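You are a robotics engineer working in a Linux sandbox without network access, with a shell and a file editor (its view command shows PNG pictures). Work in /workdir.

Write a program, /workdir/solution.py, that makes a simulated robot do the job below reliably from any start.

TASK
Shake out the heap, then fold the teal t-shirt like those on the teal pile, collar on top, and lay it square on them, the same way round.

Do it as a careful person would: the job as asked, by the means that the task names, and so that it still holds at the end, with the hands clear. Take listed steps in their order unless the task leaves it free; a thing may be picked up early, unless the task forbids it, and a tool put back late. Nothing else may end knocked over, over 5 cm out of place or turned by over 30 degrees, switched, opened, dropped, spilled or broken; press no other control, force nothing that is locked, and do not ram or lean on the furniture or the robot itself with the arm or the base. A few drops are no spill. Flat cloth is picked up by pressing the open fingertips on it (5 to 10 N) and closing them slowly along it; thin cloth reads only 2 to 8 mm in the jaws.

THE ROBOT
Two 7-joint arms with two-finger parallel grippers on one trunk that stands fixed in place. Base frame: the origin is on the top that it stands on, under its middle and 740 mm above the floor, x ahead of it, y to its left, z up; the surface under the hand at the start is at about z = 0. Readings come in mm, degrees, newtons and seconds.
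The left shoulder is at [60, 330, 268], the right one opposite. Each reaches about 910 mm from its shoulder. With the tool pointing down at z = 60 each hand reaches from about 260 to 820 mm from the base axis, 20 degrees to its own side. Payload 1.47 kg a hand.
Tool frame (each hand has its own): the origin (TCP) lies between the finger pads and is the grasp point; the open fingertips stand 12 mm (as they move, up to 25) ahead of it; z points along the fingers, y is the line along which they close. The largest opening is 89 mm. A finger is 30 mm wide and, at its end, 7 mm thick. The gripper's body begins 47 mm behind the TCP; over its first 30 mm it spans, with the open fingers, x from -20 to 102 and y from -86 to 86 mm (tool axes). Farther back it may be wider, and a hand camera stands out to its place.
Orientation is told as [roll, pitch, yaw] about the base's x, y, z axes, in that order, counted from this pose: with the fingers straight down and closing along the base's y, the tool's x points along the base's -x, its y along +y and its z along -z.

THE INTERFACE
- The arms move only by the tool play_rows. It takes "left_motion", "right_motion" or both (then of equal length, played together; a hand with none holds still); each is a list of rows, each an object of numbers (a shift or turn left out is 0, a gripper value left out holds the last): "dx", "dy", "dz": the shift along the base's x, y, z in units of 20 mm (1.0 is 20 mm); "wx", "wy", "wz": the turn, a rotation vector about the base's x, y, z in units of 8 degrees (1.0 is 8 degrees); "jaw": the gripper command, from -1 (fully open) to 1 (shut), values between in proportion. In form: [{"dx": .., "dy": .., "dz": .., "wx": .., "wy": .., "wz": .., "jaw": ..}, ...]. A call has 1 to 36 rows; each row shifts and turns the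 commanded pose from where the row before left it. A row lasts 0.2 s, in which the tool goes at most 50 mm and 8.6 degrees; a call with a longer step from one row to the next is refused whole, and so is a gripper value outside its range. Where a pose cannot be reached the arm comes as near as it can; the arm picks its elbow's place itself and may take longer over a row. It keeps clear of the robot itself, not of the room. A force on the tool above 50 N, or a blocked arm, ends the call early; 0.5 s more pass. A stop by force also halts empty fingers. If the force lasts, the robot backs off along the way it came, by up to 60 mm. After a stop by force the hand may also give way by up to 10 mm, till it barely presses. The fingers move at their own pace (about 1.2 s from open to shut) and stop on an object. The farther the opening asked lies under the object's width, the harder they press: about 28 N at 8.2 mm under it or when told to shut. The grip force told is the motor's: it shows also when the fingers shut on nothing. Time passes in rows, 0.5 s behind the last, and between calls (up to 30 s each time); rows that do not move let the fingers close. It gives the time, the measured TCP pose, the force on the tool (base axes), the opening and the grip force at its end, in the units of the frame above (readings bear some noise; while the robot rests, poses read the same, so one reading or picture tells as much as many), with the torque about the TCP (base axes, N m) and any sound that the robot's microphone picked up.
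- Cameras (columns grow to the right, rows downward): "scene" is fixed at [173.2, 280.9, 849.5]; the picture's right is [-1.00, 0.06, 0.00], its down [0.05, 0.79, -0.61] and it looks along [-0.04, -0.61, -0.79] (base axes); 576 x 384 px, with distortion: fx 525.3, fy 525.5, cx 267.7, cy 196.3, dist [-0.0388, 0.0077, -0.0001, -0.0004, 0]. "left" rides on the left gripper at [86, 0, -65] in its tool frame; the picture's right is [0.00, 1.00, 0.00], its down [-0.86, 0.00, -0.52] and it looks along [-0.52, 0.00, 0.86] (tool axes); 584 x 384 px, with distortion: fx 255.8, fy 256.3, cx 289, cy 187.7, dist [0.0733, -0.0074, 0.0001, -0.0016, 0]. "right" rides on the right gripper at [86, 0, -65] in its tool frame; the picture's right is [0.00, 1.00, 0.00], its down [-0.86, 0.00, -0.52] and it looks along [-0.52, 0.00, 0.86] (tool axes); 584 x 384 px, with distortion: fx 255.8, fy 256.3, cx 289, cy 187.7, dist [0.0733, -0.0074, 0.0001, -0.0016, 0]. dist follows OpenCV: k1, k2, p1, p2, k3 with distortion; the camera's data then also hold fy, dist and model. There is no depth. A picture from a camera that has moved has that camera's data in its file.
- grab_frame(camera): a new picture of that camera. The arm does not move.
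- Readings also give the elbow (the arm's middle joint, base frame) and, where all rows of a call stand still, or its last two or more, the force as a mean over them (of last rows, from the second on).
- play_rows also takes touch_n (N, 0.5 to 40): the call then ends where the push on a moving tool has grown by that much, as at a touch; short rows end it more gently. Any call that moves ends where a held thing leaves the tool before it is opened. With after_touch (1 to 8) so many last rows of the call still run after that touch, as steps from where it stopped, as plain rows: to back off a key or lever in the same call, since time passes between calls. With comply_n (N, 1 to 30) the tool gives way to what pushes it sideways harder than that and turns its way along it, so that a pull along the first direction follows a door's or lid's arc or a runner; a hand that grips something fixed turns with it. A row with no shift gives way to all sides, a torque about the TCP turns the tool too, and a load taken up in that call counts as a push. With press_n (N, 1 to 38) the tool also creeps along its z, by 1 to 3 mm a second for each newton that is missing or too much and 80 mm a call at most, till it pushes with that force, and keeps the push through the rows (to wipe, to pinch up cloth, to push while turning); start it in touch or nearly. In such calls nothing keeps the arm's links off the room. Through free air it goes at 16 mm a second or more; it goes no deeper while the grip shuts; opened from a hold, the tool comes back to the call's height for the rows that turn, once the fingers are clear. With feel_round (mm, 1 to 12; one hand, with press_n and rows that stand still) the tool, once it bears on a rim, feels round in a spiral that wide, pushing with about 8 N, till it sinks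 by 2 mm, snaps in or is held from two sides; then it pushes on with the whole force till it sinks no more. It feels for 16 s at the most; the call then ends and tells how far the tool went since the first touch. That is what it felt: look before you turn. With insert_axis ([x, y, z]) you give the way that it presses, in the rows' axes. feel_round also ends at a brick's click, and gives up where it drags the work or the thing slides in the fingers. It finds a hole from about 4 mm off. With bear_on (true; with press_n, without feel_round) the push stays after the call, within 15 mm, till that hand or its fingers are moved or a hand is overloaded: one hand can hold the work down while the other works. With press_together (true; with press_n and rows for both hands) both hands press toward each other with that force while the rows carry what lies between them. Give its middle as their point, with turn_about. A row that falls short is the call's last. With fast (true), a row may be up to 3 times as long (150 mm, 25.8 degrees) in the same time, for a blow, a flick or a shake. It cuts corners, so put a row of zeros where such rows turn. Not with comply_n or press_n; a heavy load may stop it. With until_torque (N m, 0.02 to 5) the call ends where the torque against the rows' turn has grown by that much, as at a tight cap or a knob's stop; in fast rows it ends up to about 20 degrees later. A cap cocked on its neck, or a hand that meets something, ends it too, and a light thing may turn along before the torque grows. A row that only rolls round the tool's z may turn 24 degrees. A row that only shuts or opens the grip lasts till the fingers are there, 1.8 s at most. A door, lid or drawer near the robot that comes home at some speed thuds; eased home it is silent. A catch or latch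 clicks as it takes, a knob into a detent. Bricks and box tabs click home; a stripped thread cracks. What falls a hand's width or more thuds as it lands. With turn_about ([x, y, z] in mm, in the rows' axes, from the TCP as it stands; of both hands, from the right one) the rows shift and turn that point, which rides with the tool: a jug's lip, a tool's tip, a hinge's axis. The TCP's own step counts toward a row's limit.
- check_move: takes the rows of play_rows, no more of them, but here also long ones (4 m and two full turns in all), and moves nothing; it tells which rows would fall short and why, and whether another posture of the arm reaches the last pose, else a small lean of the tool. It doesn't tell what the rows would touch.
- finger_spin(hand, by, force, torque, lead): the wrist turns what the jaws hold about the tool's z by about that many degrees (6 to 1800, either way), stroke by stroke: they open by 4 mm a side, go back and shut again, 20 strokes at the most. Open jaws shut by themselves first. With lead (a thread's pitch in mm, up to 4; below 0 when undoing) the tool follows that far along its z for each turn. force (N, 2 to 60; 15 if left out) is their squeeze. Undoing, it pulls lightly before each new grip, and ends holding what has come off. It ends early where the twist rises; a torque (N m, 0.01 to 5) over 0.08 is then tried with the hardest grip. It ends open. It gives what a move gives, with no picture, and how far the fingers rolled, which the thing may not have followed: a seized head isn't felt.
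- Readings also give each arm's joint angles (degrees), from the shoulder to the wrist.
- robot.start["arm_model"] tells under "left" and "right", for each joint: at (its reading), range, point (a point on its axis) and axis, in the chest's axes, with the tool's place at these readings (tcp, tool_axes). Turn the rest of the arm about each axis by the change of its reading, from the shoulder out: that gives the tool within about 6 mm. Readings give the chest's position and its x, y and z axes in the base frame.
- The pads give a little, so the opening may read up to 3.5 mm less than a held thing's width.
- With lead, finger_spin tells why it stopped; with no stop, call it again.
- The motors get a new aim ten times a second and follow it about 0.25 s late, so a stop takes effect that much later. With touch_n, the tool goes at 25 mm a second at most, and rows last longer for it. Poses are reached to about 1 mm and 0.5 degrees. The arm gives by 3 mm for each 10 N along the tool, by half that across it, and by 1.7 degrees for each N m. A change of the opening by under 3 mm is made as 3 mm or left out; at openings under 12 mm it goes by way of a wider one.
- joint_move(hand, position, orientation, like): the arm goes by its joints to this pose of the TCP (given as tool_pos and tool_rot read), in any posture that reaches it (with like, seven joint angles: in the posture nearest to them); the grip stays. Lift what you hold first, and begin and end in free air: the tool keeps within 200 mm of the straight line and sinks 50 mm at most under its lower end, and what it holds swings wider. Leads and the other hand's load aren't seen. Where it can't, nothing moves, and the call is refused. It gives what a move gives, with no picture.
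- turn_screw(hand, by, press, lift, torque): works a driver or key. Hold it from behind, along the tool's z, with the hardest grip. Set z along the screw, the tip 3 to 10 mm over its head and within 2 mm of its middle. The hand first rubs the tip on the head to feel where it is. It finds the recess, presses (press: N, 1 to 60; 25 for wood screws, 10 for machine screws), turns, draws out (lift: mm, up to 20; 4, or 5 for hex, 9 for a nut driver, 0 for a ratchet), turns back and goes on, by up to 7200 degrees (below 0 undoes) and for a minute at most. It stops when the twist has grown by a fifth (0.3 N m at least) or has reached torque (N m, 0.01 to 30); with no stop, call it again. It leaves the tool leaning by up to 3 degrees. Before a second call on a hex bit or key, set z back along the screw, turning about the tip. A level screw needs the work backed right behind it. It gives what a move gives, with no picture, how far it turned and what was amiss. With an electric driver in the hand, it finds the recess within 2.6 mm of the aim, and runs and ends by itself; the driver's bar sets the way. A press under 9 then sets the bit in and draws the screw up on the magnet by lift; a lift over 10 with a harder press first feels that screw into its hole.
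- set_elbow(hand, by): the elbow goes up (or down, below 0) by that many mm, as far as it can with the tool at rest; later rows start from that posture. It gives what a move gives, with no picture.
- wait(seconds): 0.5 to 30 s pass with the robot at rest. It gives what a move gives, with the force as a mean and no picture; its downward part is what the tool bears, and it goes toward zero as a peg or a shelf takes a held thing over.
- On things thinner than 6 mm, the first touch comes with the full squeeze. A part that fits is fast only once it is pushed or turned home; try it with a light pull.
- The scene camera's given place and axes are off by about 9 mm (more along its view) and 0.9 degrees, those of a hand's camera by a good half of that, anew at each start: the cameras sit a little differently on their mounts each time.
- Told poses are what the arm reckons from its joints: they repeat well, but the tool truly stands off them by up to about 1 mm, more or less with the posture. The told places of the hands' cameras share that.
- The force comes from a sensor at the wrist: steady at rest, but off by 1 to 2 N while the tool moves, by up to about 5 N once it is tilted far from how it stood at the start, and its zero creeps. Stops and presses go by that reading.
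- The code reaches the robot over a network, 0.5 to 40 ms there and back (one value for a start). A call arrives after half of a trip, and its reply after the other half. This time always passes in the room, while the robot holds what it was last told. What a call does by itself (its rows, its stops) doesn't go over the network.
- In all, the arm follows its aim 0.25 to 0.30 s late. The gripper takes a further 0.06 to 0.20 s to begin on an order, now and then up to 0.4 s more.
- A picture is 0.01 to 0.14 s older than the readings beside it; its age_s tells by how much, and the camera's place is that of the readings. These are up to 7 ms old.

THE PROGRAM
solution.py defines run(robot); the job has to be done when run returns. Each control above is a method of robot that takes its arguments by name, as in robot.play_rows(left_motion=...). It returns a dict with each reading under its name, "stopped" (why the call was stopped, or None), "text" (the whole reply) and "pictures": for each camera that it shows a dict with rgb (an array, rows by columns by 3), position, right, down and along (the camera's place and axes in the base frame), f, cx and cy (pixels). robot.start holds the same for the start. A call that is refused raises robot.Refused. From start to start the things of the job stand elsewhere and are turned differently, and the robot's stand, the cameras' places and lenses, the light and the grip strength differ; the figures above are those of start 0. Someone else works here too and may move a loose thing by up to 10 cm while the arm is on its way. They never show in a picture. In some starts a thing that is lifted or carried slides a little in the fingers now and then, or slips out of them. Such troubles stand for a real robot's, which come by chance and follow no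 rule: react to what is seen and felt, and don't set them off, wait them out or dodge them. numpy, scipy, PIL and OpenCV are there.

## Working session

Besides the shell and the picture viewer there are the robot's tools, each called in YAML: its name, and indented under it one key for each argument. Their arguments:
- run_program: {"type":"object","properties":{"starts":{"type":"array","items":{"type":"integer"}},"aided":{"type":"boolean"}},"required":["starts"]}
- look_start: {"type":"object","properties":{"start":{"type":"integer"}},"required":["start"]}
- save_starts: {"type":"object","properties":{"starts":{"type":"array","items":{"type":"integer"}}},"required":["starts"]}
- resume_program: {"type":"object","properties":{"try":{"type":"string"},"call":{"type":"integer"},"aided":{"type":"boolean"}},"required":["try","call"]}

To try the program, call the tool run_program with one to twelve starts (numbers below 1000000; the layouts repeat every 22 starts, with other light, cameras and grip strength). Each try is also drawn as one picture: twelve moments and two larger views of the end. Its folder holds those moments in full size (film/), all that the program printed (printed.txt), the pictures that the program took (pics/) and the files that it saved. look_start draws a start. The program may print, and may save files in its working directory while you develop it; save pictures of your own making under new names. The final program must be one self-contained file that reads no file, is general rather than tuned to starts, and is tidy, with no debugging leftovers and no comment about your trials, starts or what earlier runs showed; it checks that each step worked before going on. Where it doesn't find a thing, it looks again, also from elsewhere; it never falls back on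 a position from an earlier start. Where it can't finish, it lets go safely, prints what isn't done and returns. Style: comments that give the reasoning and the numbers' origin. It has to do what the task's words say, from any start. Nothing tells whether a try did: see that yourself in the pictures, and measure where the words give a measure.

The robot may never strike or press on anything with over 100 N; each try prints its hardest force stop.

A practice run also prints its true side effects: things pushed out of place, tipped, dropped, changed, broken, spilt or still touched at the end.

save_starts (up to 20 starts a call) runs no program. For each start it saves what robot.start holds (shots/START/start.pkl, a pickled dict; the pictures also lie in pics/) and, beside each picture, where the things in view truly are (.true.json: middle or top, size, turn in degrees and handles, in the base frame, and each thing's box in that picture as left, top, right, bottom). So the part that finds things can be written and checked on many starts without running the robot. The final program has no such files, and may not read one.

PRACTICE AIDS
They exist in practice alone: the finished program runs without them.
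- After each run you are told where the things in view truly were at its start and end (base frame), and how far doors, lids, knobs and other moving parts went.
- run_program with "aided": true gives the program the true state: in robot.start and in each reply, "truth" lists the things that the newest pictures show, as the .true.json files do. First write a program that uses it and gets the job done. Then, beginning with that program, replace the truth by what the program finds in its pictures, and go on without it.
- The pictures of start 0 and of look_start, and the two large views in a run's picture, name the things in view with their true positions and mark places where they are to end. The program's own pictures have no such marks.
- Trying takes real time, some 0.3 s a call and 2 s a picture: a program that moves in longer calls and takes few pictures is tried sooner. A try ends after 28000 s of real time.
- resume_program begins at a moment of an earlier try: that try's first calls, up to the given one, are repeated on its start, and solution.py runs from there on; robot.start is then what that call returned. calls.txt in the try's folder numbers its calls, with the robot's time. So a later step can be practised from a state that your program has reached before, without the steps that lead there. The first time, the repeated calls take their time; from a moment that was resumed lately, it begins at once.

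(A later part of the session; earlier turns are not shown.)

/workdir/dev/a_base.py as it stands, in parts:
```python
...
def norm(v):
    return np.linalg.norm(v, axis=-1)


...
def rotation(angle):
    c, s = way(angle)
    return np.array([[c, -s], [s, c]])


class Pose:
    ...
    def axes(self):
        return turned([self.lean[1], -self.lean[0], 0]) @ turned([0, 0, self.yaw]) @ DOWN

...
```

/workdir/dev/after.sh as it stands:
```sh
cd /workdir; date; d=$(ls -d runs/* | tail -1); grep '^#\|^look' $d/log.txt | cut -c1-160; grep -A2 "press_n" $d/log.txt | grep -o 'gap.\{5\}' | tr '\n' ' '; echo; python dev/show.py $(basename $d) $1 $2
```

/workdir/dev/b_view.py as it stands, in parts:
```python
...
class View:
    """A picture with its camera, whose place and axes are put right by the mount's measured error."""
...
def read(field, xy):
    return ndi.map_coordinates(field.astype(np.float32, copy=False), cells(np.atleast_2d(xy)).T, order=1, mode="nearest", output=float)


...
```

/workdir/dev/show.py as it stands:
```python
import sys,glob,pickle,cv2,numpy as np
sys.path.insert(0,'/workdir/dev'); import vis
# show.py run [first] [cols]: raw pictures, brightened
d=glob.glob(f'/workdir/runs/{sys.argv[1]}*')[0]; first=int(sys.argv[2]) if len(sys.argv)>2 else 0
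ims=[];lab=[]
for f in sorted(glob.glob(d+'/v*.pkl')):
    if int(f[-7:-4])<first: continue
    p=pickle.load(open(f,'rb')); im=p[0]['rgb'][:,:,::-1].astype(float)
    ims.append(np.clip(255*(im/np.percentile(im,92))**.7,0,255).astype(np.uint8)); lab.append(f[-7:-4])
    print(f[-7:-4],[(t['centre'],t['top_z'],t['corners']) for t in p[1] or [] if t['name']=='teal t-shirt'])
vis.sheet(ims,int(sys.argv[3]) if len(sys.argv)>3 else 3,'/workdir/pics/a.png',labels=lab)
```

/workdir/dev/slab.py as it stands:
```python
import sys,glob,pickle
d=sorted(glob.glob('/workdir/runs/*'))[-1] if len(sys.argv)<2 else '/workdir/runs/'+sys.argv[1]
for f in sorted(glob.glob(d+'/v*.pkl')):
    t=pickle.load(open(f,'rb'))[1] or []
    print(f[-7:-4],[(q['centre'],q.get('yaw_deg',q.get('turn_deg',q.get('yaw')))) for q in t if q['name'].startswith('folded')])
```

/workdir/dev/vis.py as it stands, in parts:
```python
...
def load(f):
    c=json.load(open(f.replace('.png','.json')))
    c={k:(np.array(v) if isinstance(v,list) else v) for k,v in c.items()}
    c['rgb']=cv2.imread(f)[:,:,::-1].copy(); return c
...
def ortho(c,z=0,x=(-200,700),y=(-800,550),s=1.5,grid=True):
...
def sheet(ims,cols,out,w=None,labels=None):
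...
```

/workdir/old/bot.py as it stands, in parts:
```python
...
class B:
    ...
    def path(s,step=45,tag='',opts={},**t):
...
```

resume_program:
  try: "018_start14"
  call: 92
  aided: true

```text
start 14: the program ran to its end; ended at 236 s after 19 calls; force stops 0; side effects: bed towel was pushed out of place; picture: runs/023_start14/film.png
truly, at the start (base frame, mm): teal t-shirt middle [210.0, -127.0, 36.0], its own corners (two of the hem, then the upper outer ends) [[137.0, -123.0, 3.0], [222.0, -106.0, 20.0], [226.0, -228.0, 1.0], [156.0, -50.0, 1.0]], the middle of its top edge [303.0, -175.0, 3.0], 17% lying open; folded teal t-shirt middle [243.0, -501.0, 31.0], turned -97.0 degrees; towel middle [437.0, -28.0, 27.0], its own corners [[377.0, -28.0, 1.0], [439.0, -98.0, 19.0], [374.0, -50.0, 50.0], [443.0, 95.0, 1.0]], 22% lying open; folded teal t-shirt middle [252.0, -504.0, 10.0], turned -100.0 degrees; winder leaflet middle [635.0, -243.0, 133.0], turned -90.0 degrees
truly, at the end (base frame, mm): teal t-shirt middle [230.0, -502.0, 60.0], its own corners (two of the hem, then the upper outer ends) [[343.0, -457.0, 54.0], [327.0, -599.0, 54.0], [299.0, -514.0, 48.0], [245.0, -499.0, 58.0]], the middle of its top edge [346.0, -476.0, 69.0], 24% lying open; towel middle [384.0, 451.0, 18.0], its own corners [[302.0, 485.0, 19.0], [366.0, 366.0, 10.0], [334.0, 425.0, 38.0], [412.0, 571.0, 1.0]], 26% lying open; folded teal t-shirt middle [245.0, -510.0, 31.0], turned -104.0 degrees; folded teal t-shirt middle [252.0, -505.0, 10.0], turned -100.0 degrees; box leaflet middle [635.0, 207.0, 133.0], turned -90.0 degrees
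```

```bash
cd /workdir; sh dev/after.sh 16 3 | grep -v '^ \['; python dev/slab.py; python -c "
import pickle;print(pickle.load(open('/workdir/runs/023_start14/v019.pkl','rb'))[1])"
```

```text
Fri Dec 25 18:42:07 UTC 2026
look 16 c2 [[234, 125, 7], [408, 101, 15], [323, 76, 7], [306, 33, 11]] neck [260.0, 130.0, 4.0] 0.3
# block <[301.  11.] 90.0 [233. 225.] 0.97 11> [-32.   36.9] 857
# tow [[ 307. -101.   93.   16.]
# pinch {'right': <[301. -85.  31.] -180 [-0. -0.]>}
look 17 c8 [[327, -335, 4], [474, -361, 4], [397, -368, 27], [388, -384, 73]] neck [353.0, -326.0, 2.0] 0.17
look 18 c10 [[367, -395, 10], [474, -489, 4], [398, -472, 27], [391, -484, 75]] neck [380.0, -402.0, 15.0] 0.17
look 19 c12 [[357, -440, 50], [396, -602, 4], [360, -530, 47], [323, -536, 83]] neck [374.0, -453.0, 48.0] 0.21
look 20 c14 [[341, -457, 59], [327, -599, 54], [297, -514, 50], [243, -498, 57]] neck [342.0, -477.0, 74.0] 0.23
look 21 c19 [[343, -457, 54], [327, -599, 54], [299, -514, 48], [245, -499, 58]] neck [346.0, -476.0, 69.0] 0.24
gap 29.6 gap 7.6  
016 [([297.0, 9.0, 13.0], 38.0, [[198.0, -101.0, 19.0], [399.0, -101.0, 13.0], [421.0, 100.0, 31.0], [211.0, 147.0, 21.0]])]
017 [([382.0, -404.0, 87.0], 193.0, [[285.0, -323.0, 9.0], [311.0, -490.0, 169.0], [458.0, -476.0, 153.0], [484.0, -347.0, 10.0]])]
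018 [([380.0, -493.0, 91.0], 193.0, [[283.0, -556.0, 154.0], [421.0, -594.0, 159.0], [489.0, -479.0, 9.0], [330.0, -362.0, 34.0]])]
019 [([300.0, -540.0, 90.0], 185.0, [[174.0, -527.0, 142.0], [255.0, -645.0, 136.0], [410.0, -606.0, 21.0], [352.0, -401.0, 44.0]])]
020 [([228.0, -501.0, 59.0], 96.0, [[115.0, -577.0, 49.0], [317.0, -631.0, 46.0], [352.0, -425.0, 54.0], [148.0, -425.0, 59.0]])]
021 [([230.0, -502.0, 60.0], 100.0, [[114.0, -579.0, 46.0], [317.0, -631.0, 45.0], [354.0, -422.0, 51.0], [147.0, -427.0, 63.0]])]
016 [([243.0, -501.0, 31.0], -97.0), ([252.0, -504.0, 10.0], -100.0)]
017 [([243.0, -501.0, 31.0], -97.0), ([252.0, -504.0, 10.0], -100.0)]
018 [([245.0, -510.0, 31.0], -104.0), ([252.0, -505.0, 10.0], -100.0)]
019 [([245.0, -510.0, 31.0], -104.0), ([252.0, -505.0, 10.0], -100.0)]
020 [([245.0, -510.0, 31.0], -104.0), ([252.0, -505.0, 10.0], -100.0)]
021 [([245.0, -510.0, 31.0], -104.0), ([252.0, -505.0, 10.0], -100.0)]
[{'name': 'teal t-shirt', 'centre': [300.0, -540.0, 90.0], 'corners': [[174.0, -527.0, 142.0], [255.0, -645.0, 136.0], [410.0, -606.0, 21.0], [352.0, -401.0, 44.0]], 'top_z': 185.0, 'own_corners': [[357.0, -440.0, 50.0], [396.0, -602.0, 4.0], [360.0, -530.0, 47.0], [323.0, -536.0, 83.0]], 'lies_open': 0.21, 'neck': [374.0, -453.0, 48.0]}, {'name': 'folded teal t-shirt', 'centre': [245.0, -510.0, 31.0], 'size': [215.0, 244.0, 21.0], 'yaw': -104.0, 'tilt': 0, 'foot_top_z': [21.0, 41.0]}, {'name': 'folded teal t-shirt', 'centre': [252.0, -505.0, 10.0], 'size': [215.0, 244.0, 21.0], 'yaw': -100.0, 'tilt': 0, 'foot_top_z': [-2.0, 22.0]}, {'name': 'box leaflet', 'centre': [635.0, 207.0, 133.0], 'size': [420.0, 193.0, 265.0], 'yaw': -90.0, 'tilt': 0, 'foot_top_z': [0.0, 265.0]}]
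```

View /workdir/pics/a.png

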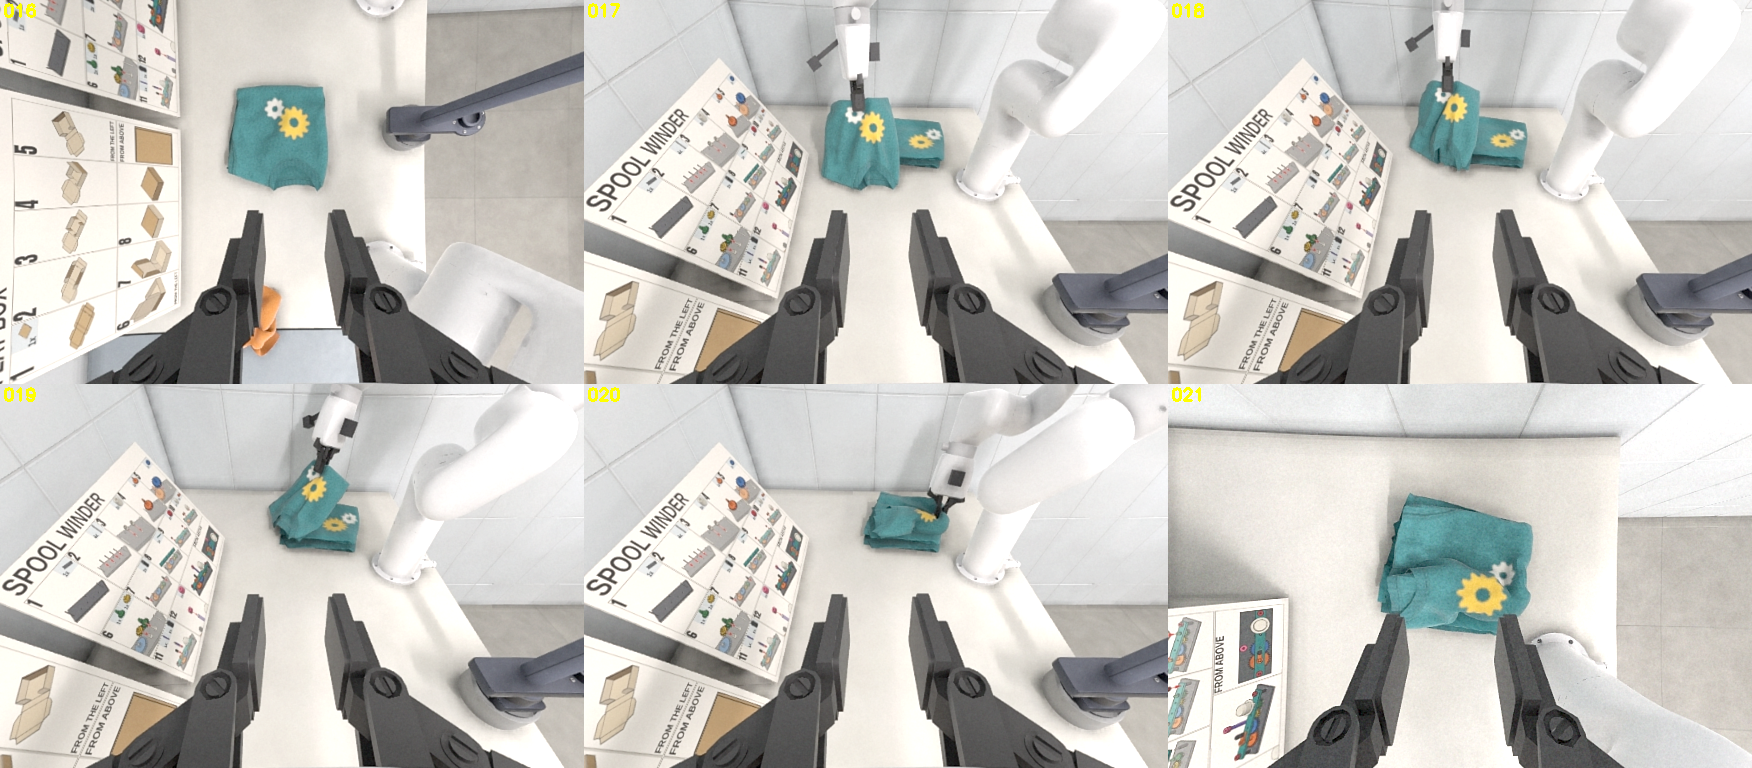

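```bash
cd /workdir; grep '^\[\|^#\|^look' runs/013_start14/log.txt | cut -c1-110 | head -120
```

```text
[11|7.5|c1] swing [ -10.  -43.   -0.  126.   -0.   97. -100.]
[13|8.9|c2] swing [  12.   -4.   -0.   91.   22.  115. -132.]
look 1 c3 [[137, -123, 3], [222, -106, 20], [226, -228, 1], [156, -50, 1]] neck [303.0, -175.0, 3.0] 0.17
[15|11.5|c4] play 10 {}
look 2 c5 [[137, -123, 3], [222, -106, 20], [226, -228, 1], [156, -50, 1]] neck [303.0, -175.0, 3.0] 0.17
[17|13.1|c6] play 5 {}
look 3 c7 [[137, -123, 3], [222, -106, 20], [226, -228, 1], [156, -50, 1]] neck [303.0, -175.0, 3.0] 0.17
[19|15.5|c8] play 9 {}
look 4 c9 [[137, -123, 3], [222, -106, 20], [226, -228, 1], [156, -50, 1]] neck [303.0, -175.0, 3.0] 0.17
[24|19.0|c10] play 9 {}
[25|20.5|c11] swing [  12.   -4.    0.   91.   22.  115. -132.]
look 5 c12 [[137, -123, 3], [222, -106, 20], [226, -228, 1], [156, -50, 1]] neck [303.0, -175.0, 3.0] 0.17
[28|23.1|c13] play 10 {}
look 6 c14 [[137, -123, 3], [222, -106, 20], [226, -228, 1], [156, -50, 1]] neck [303.0, -175.0, 3.0] 0.17
[30|24.8|c15] play 5 {}
look 7 c16 [[137, -123, 3], [222, -106, 20], [226, -228, 1], [156, -50, 1]] neck [303.0, -175.0, 3.0] 0.17
[32|27.1|c17] play 9 {}
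look 8 c18 [[137, -123, 3], [222, -106, 20], [226, -228, 1], [156, -50, 1]] neck [303.0, -175.0, 3.0] 0.17
[35|30.2|c19] play 9 {}
# survey [ 0.1  0.6  0.2 -3.6  5.9 -3.9] [-0.1 -0.2  0.1  3.5 -1.5 -0.5] 535.43 870
[41|35.9|c20] play 26 {}
look 9 c21 [[137, -123, 3], [222, -106, 20], [226, -228, 1], [156, -50, 1]] neck [303.0, -175.0, 3.0] 0.17
# pile <[ 241. -502.] -7.1 [223. 198.] 0.98 4> [ 199.6 -477.1]
[47|41.4|c22] play 23 {}
look 10 c23 [[137, -123, 3], [222, -106, 20], [226, -228, 1], [156, -50, 1]] neck [303.0, -175.0, 3.0] 0.17
# towel [449.5 -12.3]
[52|45.0|c24] play 15 {}
[64|48.0|c25] play 1 {}
[86|52.0|c26] play 17 {}
[94|53.9|c27] play 1 {}
[97|55.1|c28] play 3 {}
[100|58.6|c30] play 14 {}
look 11 c31 [[137, -123, 3], [222, -106, 20], [226, -228, 1], [156, -50, 1]] neck [303.0, -175.0, 3.0] 0.17
# lie area 28 print 608.0
# pinch {'right': <[ 231. -219.   34.] -76 [  3. -12.]>}
[109|62.1|c33] play 7 {}
[181|68.2|c34] play 4 {'press_n': 5}
[209|70.8|c36] play 9 {}
[278|75.2|c37] play 18 {}
[296|77.1|c38] play 7 {'fast': True}
[338|82.0|c39] play 21 {}
[358|84.8|c41] play 11 {}
look 12 c42 [[343, 95, 2], [365, -55, 25], [295, -296, 93], [293, 127, 6]] neck [220.0, -101.0, 2.0] 0.28
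# lie area 46 print 0.0
# corners [([302.0, 132.0], 1.21), ([356.0, 84.0], 0.7), ([252.0, 60.0], 0.21), ([372.0, 12.0], 0.31), ([392.0
# pinch {'left': <[296. 113.  31.] 72 [0. 0.]>}
[383|88.0|c44] play 12 {}
[437|94.2|c45] play 4 {'press_n': 5}
[483|98.8|c46] play 14 {}
[499|101.0|c47] play 20 {'touch_n': 1.5}
[509|102.5|c48] play 1 {}
[536|105.2|c49] play 7 {'fast': True}
# lay 462.0 350 162.51 0
[582|110.1|c51] play 20 {}
[595|111.7|c52] play 1 {}
[622|115.2|c54] play 14 {}
look 13 c55 [[477, 158, 2], [453, -184, 5], [157, -221, 2], [170, 244, 38]] neck [219.0, 37.0, 2.0] 0.65
# lie area 113 print 0.0 [269.   76.6 137.3   7.7  -3. ] 0.938 [[-259, 122], [253, 133]]
# first fold? [[-259.1193919329304, 122.56599181145637], [253.40152397194043, 133.77301301499676]] 0.0 False
# spot [-107.  446.] [450.6  90.6] [-1.1 -3.6] 1.0
# spot [107. 446.] [ 438.3 -117.7] [1.5 1.6] 1.0
# spot [-145.  446.] [453.  128.9] [-1.4 -3.2] 1.0
# spot [145. 446.] [ 434.9 -155.4] [0.9 1.8] 1.0
# spot [-145.  446.] [453.  128.9] [-1.4 -3.2] 1.0
# pinch {'right': <[453. 129.  31.] -4 [ 0. -0.]>}
[662|120.5|c57] play 15 {}
[691|123.7|c58] play 4 {'press_n': 5}
# hold side [array([-145.,  446.])]
[737|128.0|c59] play 16 {}
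[758|130.2|c60] play 31 {'touch_n': 1.5}
[766|130.9|c61] play 1 {}
[798|134.2|c62] play 7 {'fast': True}
# can: hands too near
# lay 349.43 480 117.64 82.21
[853|139.9|c64] play 20 {}
[865|141.5|c65] play 1 {}
[873|144.9|c67] play 14 {}
look 14 c68 [[165, -197, 6], [341, -257, 7], [445, 61, 1], [98, 177, 28]] neck [222.0, 198.0, 2.0] 0.72
# lie area 126 print 2576.0 [168.6 189.2  16.5 -24.8   7. ] 0.915 [[206, 79], [128, 468]]
# first fold? [[206.51369939988894, 79.21419175256631], [128.70930571645863, 468.0]] 2576.0 False
# spot [-107.  446.] [ 277.2 -220.9] [-16.4  19.1] 0.86
# spot [-107.   50.] [338.5 146.2] [15.1 -8.7] 1.0
# pinch {'left': <[338. 146.  31.] 86 [0. 0.]>, 'right': <[ 277. -221.   31.] -94 [-0. -0.]>}
[879|148.5|c70] play 12 {}
[936|154.7|c71] play 4 {'press_n': 5}
# hold fold [array([-107.,  446.]), array([-107.,   50.])]
[969|158.8|c72] play 14 {}
[980|160.6|c73] play 24 {'touch_n': 1.5}
[989|162.2|c74] play 1 {}
[1009|165.0|c75] play 7 {'fast': True}
# can: hands too near
# can: hands too near
# lay 400.8 371.0 138.66 0
[1043|169.8|c77] play 21 {}
[1056|171.6|c78] play 1 {}
[1067|175.0|c80] play 14 {}
look 15 c81 [[386, -212, 2], [206, -213, 13], [249, 160, 13], [447, 134, 12]] neck [208.0, 244.0, 4.0] 0.74
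# lie area 128 print 0.0 [179.   96.  113.3  23.8   4.7] 0.961 [[90, 16], [80, 468]]
# first fold? [[90.43899319240931, 16.539717062912132], [80.70930571645863, 468.0]] 0.0 True
# spot [-157.  444.] [ 380.3 -189.8] [-0.3 -3.3] 1.0
# spot [-240.  124.] [436.6 142.1] [-5.9  3.9] 0.68
# pinch {'right': <[ 380. -190.   31.] -86 [ 0. -0.]>, 'left': <[437. 142.  31.] 4 [0. 0.]>}
[1075|179.6|c83] play 15 {}
[1126|185.7|c84] play 4 {'press_n': 5}
[1161|189.5|c85] play 16 {}
[1175|190.9|c86] play 1 {}
[1197|196.1|c88] play 17 {}
look 16 c89 [[294, -214, 11], [222, -211, 13], [251, 155, 12], [214, 121, 27]] neck [211.0, 242.0, 4.0] 0.47
# strip <[207.   3.] 99.5 [458. 179.] 0.95 10>
# can: right hand would fall short: row 2, 3, 4, 5, 6, 10, 11 (row 2: joint 1, 7 at its end (1 is at the shoul
# can: left hand would fall short: row 5 (row 5: the arm would meet the other arm; short by 10.0 mm and 0.0 de
# can: right hand would fall short: row 2, 3, 4, 5, 6, 10, 11 (row 2: joint 1, 7 at its end (1 is at the shoul
[1205|197.6|c93] play 1 {}
[1208|200.2|c95] play 10 {}
[1212|202.4|c97] play 8 {}
look 17 c98 [[294, -214, 11], [222, -211, 13], [251, 155, 12], [214, 121, 27]] neck [211.0, 242.0, 4.0] 0.47
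[1216|204.9|c99] play 9 {}
[1229|208.3|c100] play 1 {}
[1253|212.4|c101] play 17 {}
[1260|214.4|c102] play 1 {}
```

```bash
cd /workdir; cat > dev/gaps.py <<'EOF'
import re,sys,glob
for d in sorted(glob.glob(f'/workdir/runs/{sys.argv[1]}_start*'),key=lambda s:int(s.split('start')[-1])):
    log=open(d+'/log.txt').read(); out=[]
    for seg in re.split(r'\nlook ',log)[1:]:
        n=seg.split()[0]
        m=re.search(r"press_n.*\n.*gap ([\d.]+).*\n.*gap ([\d.]+)",seg)
        if m:
            l=re.search(r'# lay ([\d.]+)',seg)
            out.append(f"{n}:"+'/'.join(g if float(g)<20 else '-' for g in m.groups())+(f"@{float(l.group(1)):.0f}" if l else ''))
    print(d.split('start')[-1],' '.join(out))
EOF
python dev/gaps.py 013; python - <<'EOF'
import json,glob
for s in range(22):
    f=glob.glob(f'/workdir/shots/{s}/pics/*.true.json'); seen={}
    for g in f:
        j=json.load(open(g)); j=j if isinstance(j,list) else j.get('things',j)
        for t in j:
            if t['name'].startswith('folded') and t['centre'][2]>20: seen['pile']=(t['centre'][:2],t['yaw']+90)
            if t['name']=='teal t-shirt': seen['heap']=t['centre'][:2]
            if t['name']=='towel': seen['towel']=t['centre'][:2]
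    print(s,seen)
EOF
```

```text
0 11:7.1/- 12:6.9/5.6@424 13:-/5.2 14:8.0/- 15:7.6/6.9@427 16:8.0/6.4@474 17:7.1/4.8@359 18:4.1/4.3@397 19:4.1/4.1@498
2 11:6.4/- 12:6.4/4.8@491 13:3.9/4.8@377 14:2.8/- 15:2.8/4.8@513 16:6.7/4.8@508 17:5.9/3.9@327 18:5.3/- 19:4.8/6.7@413
3 11:-/7.3 12:7.7/6.8@356 13:7.3/4.8@357 14:3.5/4.8@389 15:3.5/8.4@420 16:4.0/7.9@367 17:6.4/- 18:5.9/5.9@541 19:6.4/4.8@408
5 11:7.2/- 12:6.7/6.7@413 13:7.2/6.4@292 14:3.5/- 15:3.2/4.9@472 16:4.9/4.9@506 17:4.9/6.7@352 18:5.2/- 19:5.2/4.3@464
7 11:6.9/- 12:6.3/6.9@431 13:3.9/4.8@297 14:3.9/4.8@345 15:-/3.6 16:3.6/3.6@484 17:3.6/4.5@384 18:4.5/4.5@399 19:4.8/3.3@397
9 11:7.6/- 12:7.3/4.9@446 13:4.1/4.3@415 14:4.3/4.1@413 15:3.5/3.5 16:5.1/5.1 17:-/4.1
10 11:6.5/- 12:6.5/7.1@447 13:4.1/7.1@331 14:4.8/4.4@411 15:4.1/6.1@412 16:4.1/4.1@416 17:4.1/- 18:4.1/6.8@507 19:4.1/6.5@426
12 11:-/7.3 12:5.9/6.8@350 13:5.1/5.1@338 14:4.3/4.9@347 15:4.3/6.5@331 16:4.3/5.7@375 17:4.3/3.5@475 18:3.5/3.5@284 19:3.5/4.3@508
14 11:-/7.6 12:6.4/6.4@462 13:6.4/4.8@349 14:3.6/4.0@401 15:5.6/3.2
16 11:6.9/- 12:6.9/6.3@434 13:3.9/4.8@297 14:4.5/4.8@508 15:3.9/4.5@497 16:-/4.8 17:4.8/3.9@524 18:4.8/4.5@481 19:4.8/4.8@282
0 {'heap': [170.0, -102.0], 'towel': [387.0, 22.0], 'pile': ([84.0, -526.0], 6.0)}
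1 {'heap': [170.0, -102.0], 'pile': ([247.0, -537.0], -5.0), 'towel': [387.0, 21.0]}
2 {'heap': [120.0, -152.0], 'towel': [337.0, -28.0], 'pile': ([90.0, -528.0], 2.0)}
3 {'heap': [210.0, -227.0], 'towel': [437.0, -129.0], 'pile': ([172.0, -565.0], 24.0)}
4 {'heap': [210.0, -227.0], 'towel': [437.0, -129.0], 'pile': ([174.0, -565.0], -27.0)}
5 {'heap': [192.0, -15.0], 'towel': [437.0, 72.0], 'pile': ([280.0, -420.0], 24.0)}
6 {'heap': [120.0, -152.0], 'towel': [337.0, -29.0], 'pile': ([90.0, -571.0], 10.0)}
7 {'heap': [192.0, -16.0], 'towel': [437.0, 71.0], 'pile': ([284.0, -364.0], 5.0)}
8 {'heap': [152.0, -91.0], 'towel': [387.0, 21.0], 'pile': ([149.0, -527.0], 3.0)}
9 {'heap': [210.0, -127.0], 'towel': [437.0, -28.0], 'pile': ([266.0, -506.0], -8.0)}
10 {'heap': [120.0, -152.0], 'towel': [337.0, -28.0], 'pile': ([109.0, -548.0], -26.0)}
11 {'heap': [192.0, -116.0], 'towel': [437.0, -29.0], 'pile': ([266.0, -508.0], -17.0)}
12 {'heap': [210.0, -227.0], 'towel': [437.0, -128.0], 'pile': ([214.0, -569.0], 9.0)}
13 {'heap': [120.0, -152.0], 'pile': ([101.0, -546.0], 32.0), 'towel': [337.0, -28.0]}
14 {'heap': [210.0, -127.0], 'pile': ([243.0, -501.0], -7.0), 'towel': [437.0, -28.0]}
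15 {'heap': [220.0, -152.0], 'towel': [437.0, -28.0], 'pile': ([235.0, -498.0], -3.0)}
16 {'heap': [102.0, -141.0], 'towel': [337.0, -28.0], 'pile': ([131.0, -534.0], 5.0)}
17 {'heap': [210.0, -227.0], 'towel': [437.0, -129.0], 'pile': ([179.0, -574.0], -25.0)}
18 {'heap': [220.0, -152.0], 'pile': ([238.0, -542.0], -30.0), 'towel': [437.0, -29.0]}
19 {'heap': [120.0, -152.0], 'towel': [337.0, -28.0]}
20 {'heap': [220.0, -52.0], 'towel': [437.0, 71.0], 'pile': ([294.0, -419.0], -3.0)}
21 {'heap': [202.0, -41.0], 'towel': [437.0, 72.0], 'pile': ([287.0, -464.0], 21.0)}
```

```bash
cd /workdir; cat > /tmp/p.py <<'EOF'
import sys,pickle; sys.path.insert(0,'/workdir/dev')
import vis
from c_shape import *
ims=[];lab=[]
for st in (14,0,10,5,7,3):
    c,t,m=pickle.load(open(f'/workdir/runs/013_start{st}/v009.pkl','rb')); V=View(c,m); c=dict(c,position=V.at,right=V.axes[0],down=V.axes[1],along=V.axes[2])
    sl=[q for q in t if q['name'].startswith('folded')]; sl.sort(key=lambda q:-q['centre'][2]); p=sl[0]['centre']
    X=(p[0]-220,p[0]+220);Y=(p[1]-220,p[1]+220); s=.8
    im=vis.ortho(c,38,X,Y,s,False); im=np.clip(255*(im/max(60,np.percentile(im,85)*1.1))**.6,0,255).astype(np.uint8)
    for q,col in zip(sl,[(0,0,255),(255,0,0)]):
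        P=np.array([[1,1],[1,-1],[-1,-1],[-1,1]])*np.array(q['size'][:2])/2@rotation(q['yaw']).T+q['centre'][:2]
        cv2.polylines(im,[np.int32([[(Y[1]-y)/s,(X[1]-x)/s] for x,y in P])],True,col,1)
    ims.append(im); lab.append(f'{st} cam {V.at.round()}')
vis.sheet(ims,3,'/workdir/pics/a.png',labels=lab)
EOF
python /tmp/p.py
```

```text
(no output)
```

View /workdir/pics/a.png

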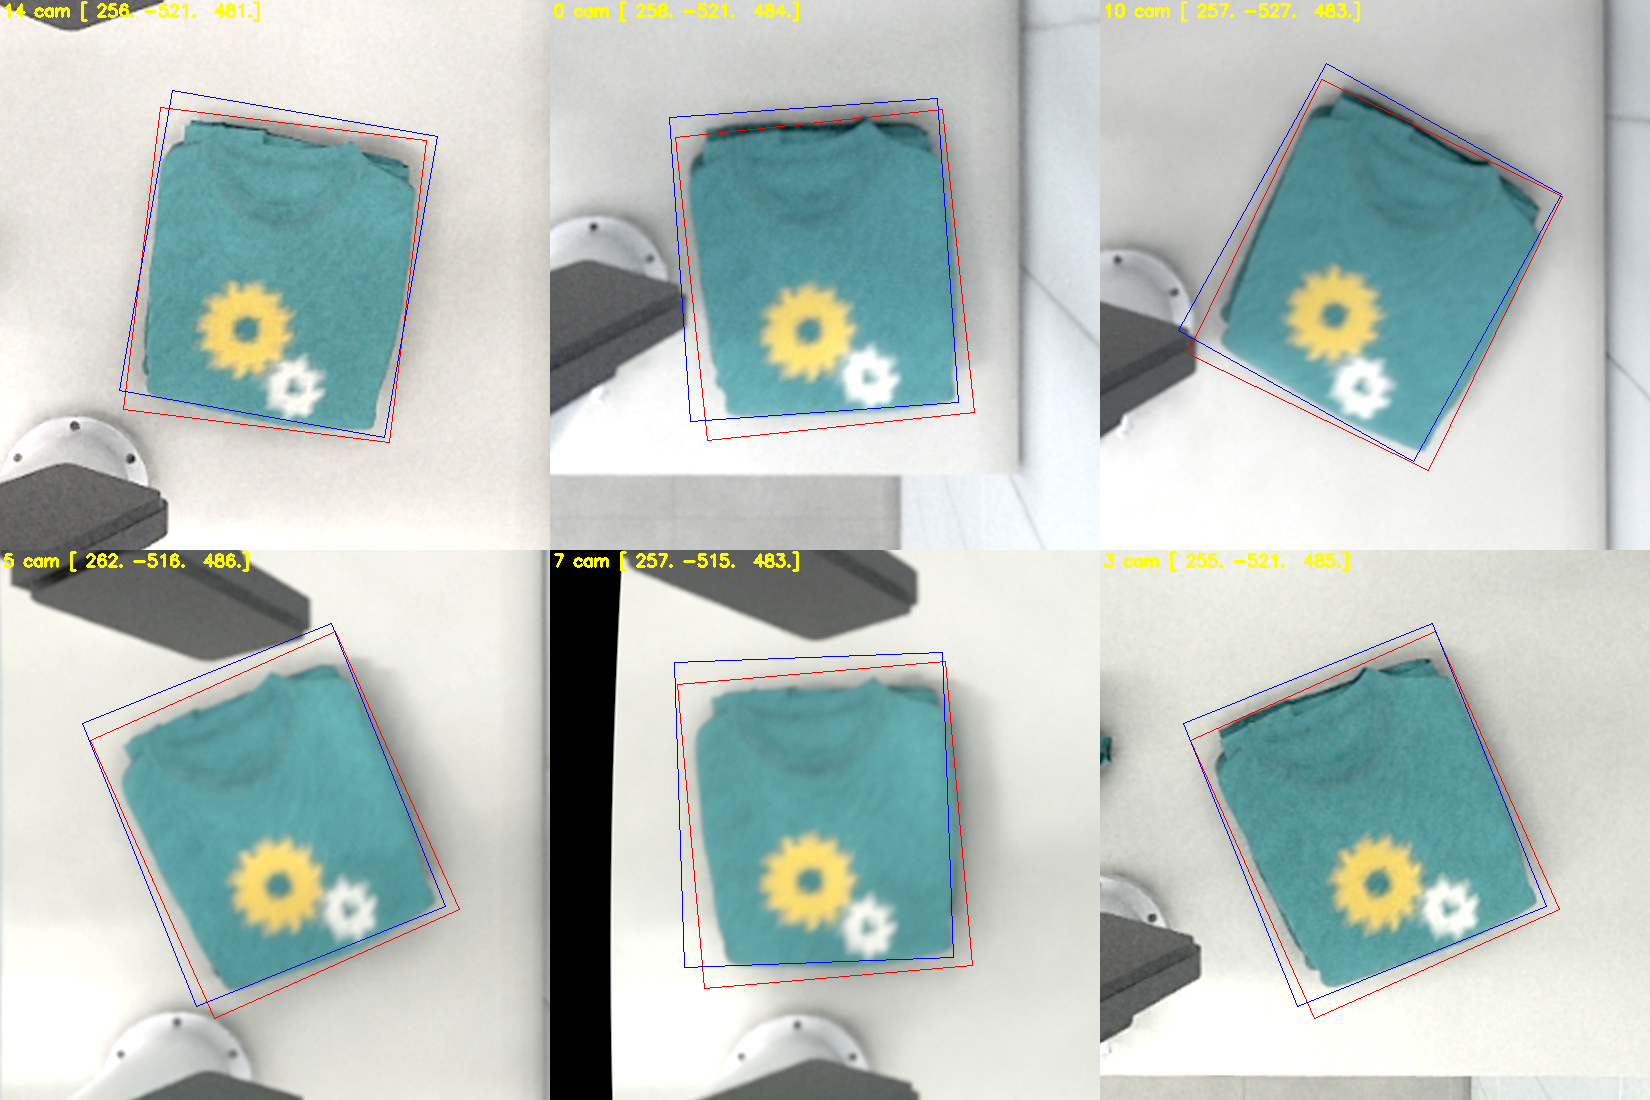

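```bash
cd /workdir; cp -r dev old/dev_023; cat > /tmp/tow.py <<'EOF'
import sys; sys.path.insert(0,'/workdir/dev')
import vis
from c_shape import *
class B:
    def __init__(s,m,h,size=(228,203)): s.middle,s.heading,s.size=np.array(m,float),h,np.array(size,float)

class Tow:
    """The way of a folded shirt that is drawn by one point of its edge, like a trailer."""
    AXLE = 45.0

    def __init__(self, packet, goal, hitch, lead_out, lead_in):
        self.hitch, self.half = hitch, packet.size / 2
        first, last = (way(b.heading + hitch) for b in (packet, goal))
        start, end = packet.middle - self.AXLE * first, goal.middle - self.AXLE * last
        span, t = norm(end - start), np.linspace(0, 1, 41)[:, None]
        pivot = ((1 - t) ** 3 * start + 3 * t * (1 - t) ** 2 * (start + lead_out * span * first)
                 + 3 * t * t * (1 - t) * (end - lead_in * span * last) + t ** 3 * end)
        ahead = np.gradient(pivot, axis=0, edge_order=2)
        ahead /= norm(ahead)[:, None]
        turn = np.degrees(np.unwrap(np.arctan2(ahead[:, 1], ahead[:, 0])))
        self.headings = packet.heading + turn - turn[0]
        self.middles = pivot + self.AXLE * ahead
        self.grips = self.middles + (1 / np.abs(way(hitch) / (self.half - 20)).max()) * ahead

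    def cost(self, column, far, wall):
        cos, sin = way(self.headings)
        x, y = (column - self.middles).T
        off_column = norm(np.maximum(np.abs(np.c_[x * cos + y * sin, y * cos - x * sin]) - self.half, 0))
        deep, wide = np.abs(np.c_[cos, sin]) @ self.half, np.abs(np.c_[sin, cos]) @ self.half
        rubs = np.array([62 - off_column, self.middles[:, 0] + deep - far, wall - self.middles[:, 1] + wide,
                         3 * (wall + 80 - self.grips[:, 1])]).max(1).clip(0)
        turns = np.abs(np.diff(self.headings))
        on_pile = np.clip(1.4 - norm(self.middles - self.middles[-1])[1:] / 200, 0.1, 1)
        steer = np.degrees(np.arctan2(140 * np.radians(turns), norm(np.diff(self.middles, axis=0)))).max()
        self.parts=(rubs.round(),round(turns@on_pile),round(steer))
        return rubs.sum() + turns @ on_pile + max(0, steer - 30)

piles={0:(84,-526,6),1:(247,-537,-5),2:(90,-528,2),3:(172,-565,24),4:(174,-565,-27),5:(280,-420,24),6:(90,-571,10),7:(284,-364,5),8:(149,-527,3),9:(266,-506,-8),10:(109,-548,-26),11:(266,-508,-17),12:(214,-569,9),13:(101,-546,32),14:(243,-501,-7),16:(131,-534,5),17:(179,-574,-25),18:(238,-542,-30),20:(294,-419,-3),21:(287,-464,21)}
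grp={**dict.fromkeys((0,1,8),(489,-695,-410)),**dict.fromkeys((2,6,10,13,16,19),(439,-745,-460)),**dict.fromkeys((3,4,12,17),(539,-845,-560)),**dict.fromkeys((5,7,20,21),(539,-645,-360)),**dict.fromkeys((9,11,14,15,18),(539,-745,-460))}
ims=[];lab=[]
for k,(x,y,h) in piles.items():
    far,wall,le=grp[k]; pile=B((x,y),h,(222,197)); w=y-np.abs(way(h))[::-1]@pile.size/2-25
    opts=[]
    for ph in range(-15,91,15):
        x0=min(330,far-15-np.abs(way(ph))@[114+50,102])
        b=B((x0,-50),ph)
        for hitch in range(-90-ph-30,-90-ph+31,10):
            for a in (.2,.35,.55):
                for c in (.2,.35,.55):
                    t=Tow(b,pile,hitch,a,c); opts.append((t.cost(np.array([60,-330]),far,w),ph,hitch,a,c,t))
    opts.sort(key=lambda o:o[0]); o=opts[0]; t=o[-1]; print(k,np.round(o[:-1],2),t.parts,[ (p,round(min(q[0] for q in opts if q[1]==p))) for p in range(-15,91,15)])
    s=2.5; im=np.full((280,400,3),255,np.uint8); P=lambda p:np.int32(np.c_[(150-p[...,1])/s,(620-p[...,0])/s])
    rect=lambda m,h,hs:np.array([[1,1],[1,-1],[-1,-1],[-1,1]])*hs@rotation(h).T+m
    for m,hh in list(zip(t.middles,t.headings))[::5]: cv2.polylines(im,[P(rect(m,hh,t.half))],True,(150,150,0))
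    cv2.polylines(im,[P(rect(pile.middle,h,pile.size/2))],True,(0,0,0),2); cv2.polylines(im,[P(t.grips)],False,(0,0,255),2)
    cv2.circle(im,tuple(P(np.array([[60,-330]]))[0].tolist()),25,(0,0,0)); cv2.polylines(im,[P(np.array([[far,150],[far,le],[620,le]]))],False,(0,0,0)); cv2.polylines(im,[P(np.array([[-80,wall],[620,wall]]))],False,(0,0,0))
    cv2.putText(im,f'{k} h{o[1]} a{o[2]}',(5,270),0,.6,(0,0,0)); ims.append(im)
vis.sheet(ims,5,'/workdir/pics/a.png')
EOF
python /tmp/tow.py
```

```text
0 [  27.71   90.   -160.      0.35    0.55] (array([0., 0., 0., 0.]), 28, 26) [(-15, 161), (0, 157), (15, 160), (30, 72), (45, 35), (60, 35), (75, 28), (90, 28)]
1 [ 86.91  15.   -95.     0.35   0.55] (array([ 0.,  0.,  0., 83.]), 4, 12) [(-15, 92), (0, 89), (15, 87), (30, 90), (45, 92), (60, 113), (75, 125), (90, 125)]
2 [  37.65   75.   -155.      0.55    0.35] (array([0., 0., 0., 0.]), 38, 29) [(-15, 170), (0, 169), (15, 172), (30, 97), (45, 56), (60, 55), (75, 38), (90, 67)]
3 [  16.51   75.   -155.      0.55    0.55] (array([0., 0., 0., 0.]), 14, 33) [(-15, 94), (0, 95), (15, 103), (30, 45), (45, 24), (60, 26), (75, 17), (90, 21)]
4 [  2.83 -15.   -85.     0.55   0.55] (array([0., 0., 0., 0.]), 3, 11) [(-15, 3), (0, 5), (15, 7), (30, 9), (45, 16), (60, 31), (75, 55), (90, 77)]
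5 [  30.22    0.   -100.      0.35    0.35] (array([0., 0., 0., 1.]), 30, 29) [(-15, 30), (0, 30), (15, 34), (30, 40), (45, 49), (60, 62), (75, 48), (90, 52)]
6 [  28.63   75.   -155.      0.55    0.35] (array([0., 0., 0., 0.]), 29, 25) [(-15, 136), (0, 142), (15, 141), (30, 88), (45, 41), (60, 40), (75, 29), (90, 53)]
7 [  92.43   75.   -155.      0.35    0.55] (array([0., 0., 0., 0.]), 70, 52) [(-15, 100), (0, 93), (15, 94), (30, 105), (45, 109), (60, 113), (75, 92), (90, 100)]
8 [  38.88   75.   -155.      0.55    0.35] (array([0., 0., 0., 0.]), 39, 30) [(-15, 165), (0, 160), (15, 153), (30, 86), (45, 57), (60, 56), (75, 39), (90, 50)]
9 [ 69.15  15.   -95.     0.35   0.55] (array([ 0.,  0.,  0., 65.]), 4, 15) [(-15, 74), (0, 69), (15, 69), (30, 70), (45, 72), (60, 79), (75, 83), (90, 95)]
10 [ 38.99  15.   -95.     0.55   0.55] (array([30.,  0.,  0.,  0.]), 9, 30) [(-15, 56), (0, 41), (15, 39), (30, 41), (45, 39), (60, 51), (75, 83), (90, 122)]
11 [  21.27   45.   -105.      0.35    0.55] (array([0., 0., 0., 0.]), 21, 27) [(-15, 30), (0, 27), (15, 24), (30, 23), (45, 21), (60, 43), (75, 78), (90, 107)]
12 [  37.71   75.   -155.      0.35    0.55] (array([0., 0., 0., 0.]), 36, 32) [(-15, 92), (0, 84), (15, 83), (30, 76), (45, 49), (60, 53), (75, 38), (90, 42)]
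13 [  17.13   75.   -165.      0.55    0.55] (array([0., 0., 0., 0.]), 16, 31) [(-15, 91), (0, 91), (15, 92), (30, 103), (45, 44), (60, 32), (75, 17), (90, 27)]
14 [  63.71   75.   -145.      0.55    0.35] (array([0., 0., 0., 0.]), 54, 40) [(-15, 74), (0, 75), (15, 74), (30, 74), (45, 73), (60, 80), (75, 64), (90, 73)]
16 [  46.3    75.   -155.      0.35    0.35] (array([0., 0., 0., 0.]), 44, 33) [(-15, 156), (0, 156), (15, 157), (30, 90), (45, 61), (60, 63), (75, 46), (90, 76)]
17 [  2.1  -15.   -85.     0.55   0.55] (array([0., 0., 0., 0.]), 2, 9) [(-15, 2), (0, 5), (15, 7), (30, 9), (45, 15), (60, 31), (75, 55), (90, 77)]
18 [  3.18 -15.   -75.     0.35   0.55] (array([0., 0., 0., 0.]), 3, 9) [(-15, 3), (0, 7), (15, 10), (30, 15), (45, 29), (60, 57), (75, 90), (90, 113)]
20 [ 99.79  15.   -95.     0.2    0.55] (array([ 0.,  0.,  0., 96.]), 4, 21) [(-15, 103), (0, 101), (15, 100), (30, 104), (45, 109), (60, 124), (75, 136), (90, 118)]
21 [ 31.86 -15.   -95.     0.35   0.55] (array([1., 0., 0., 6.]), 25, 25) [(-15, 32), (0, 34), (15, 38), (30, 43), (45, 49), (60, 59), (75, 49), (90, 56)]
```

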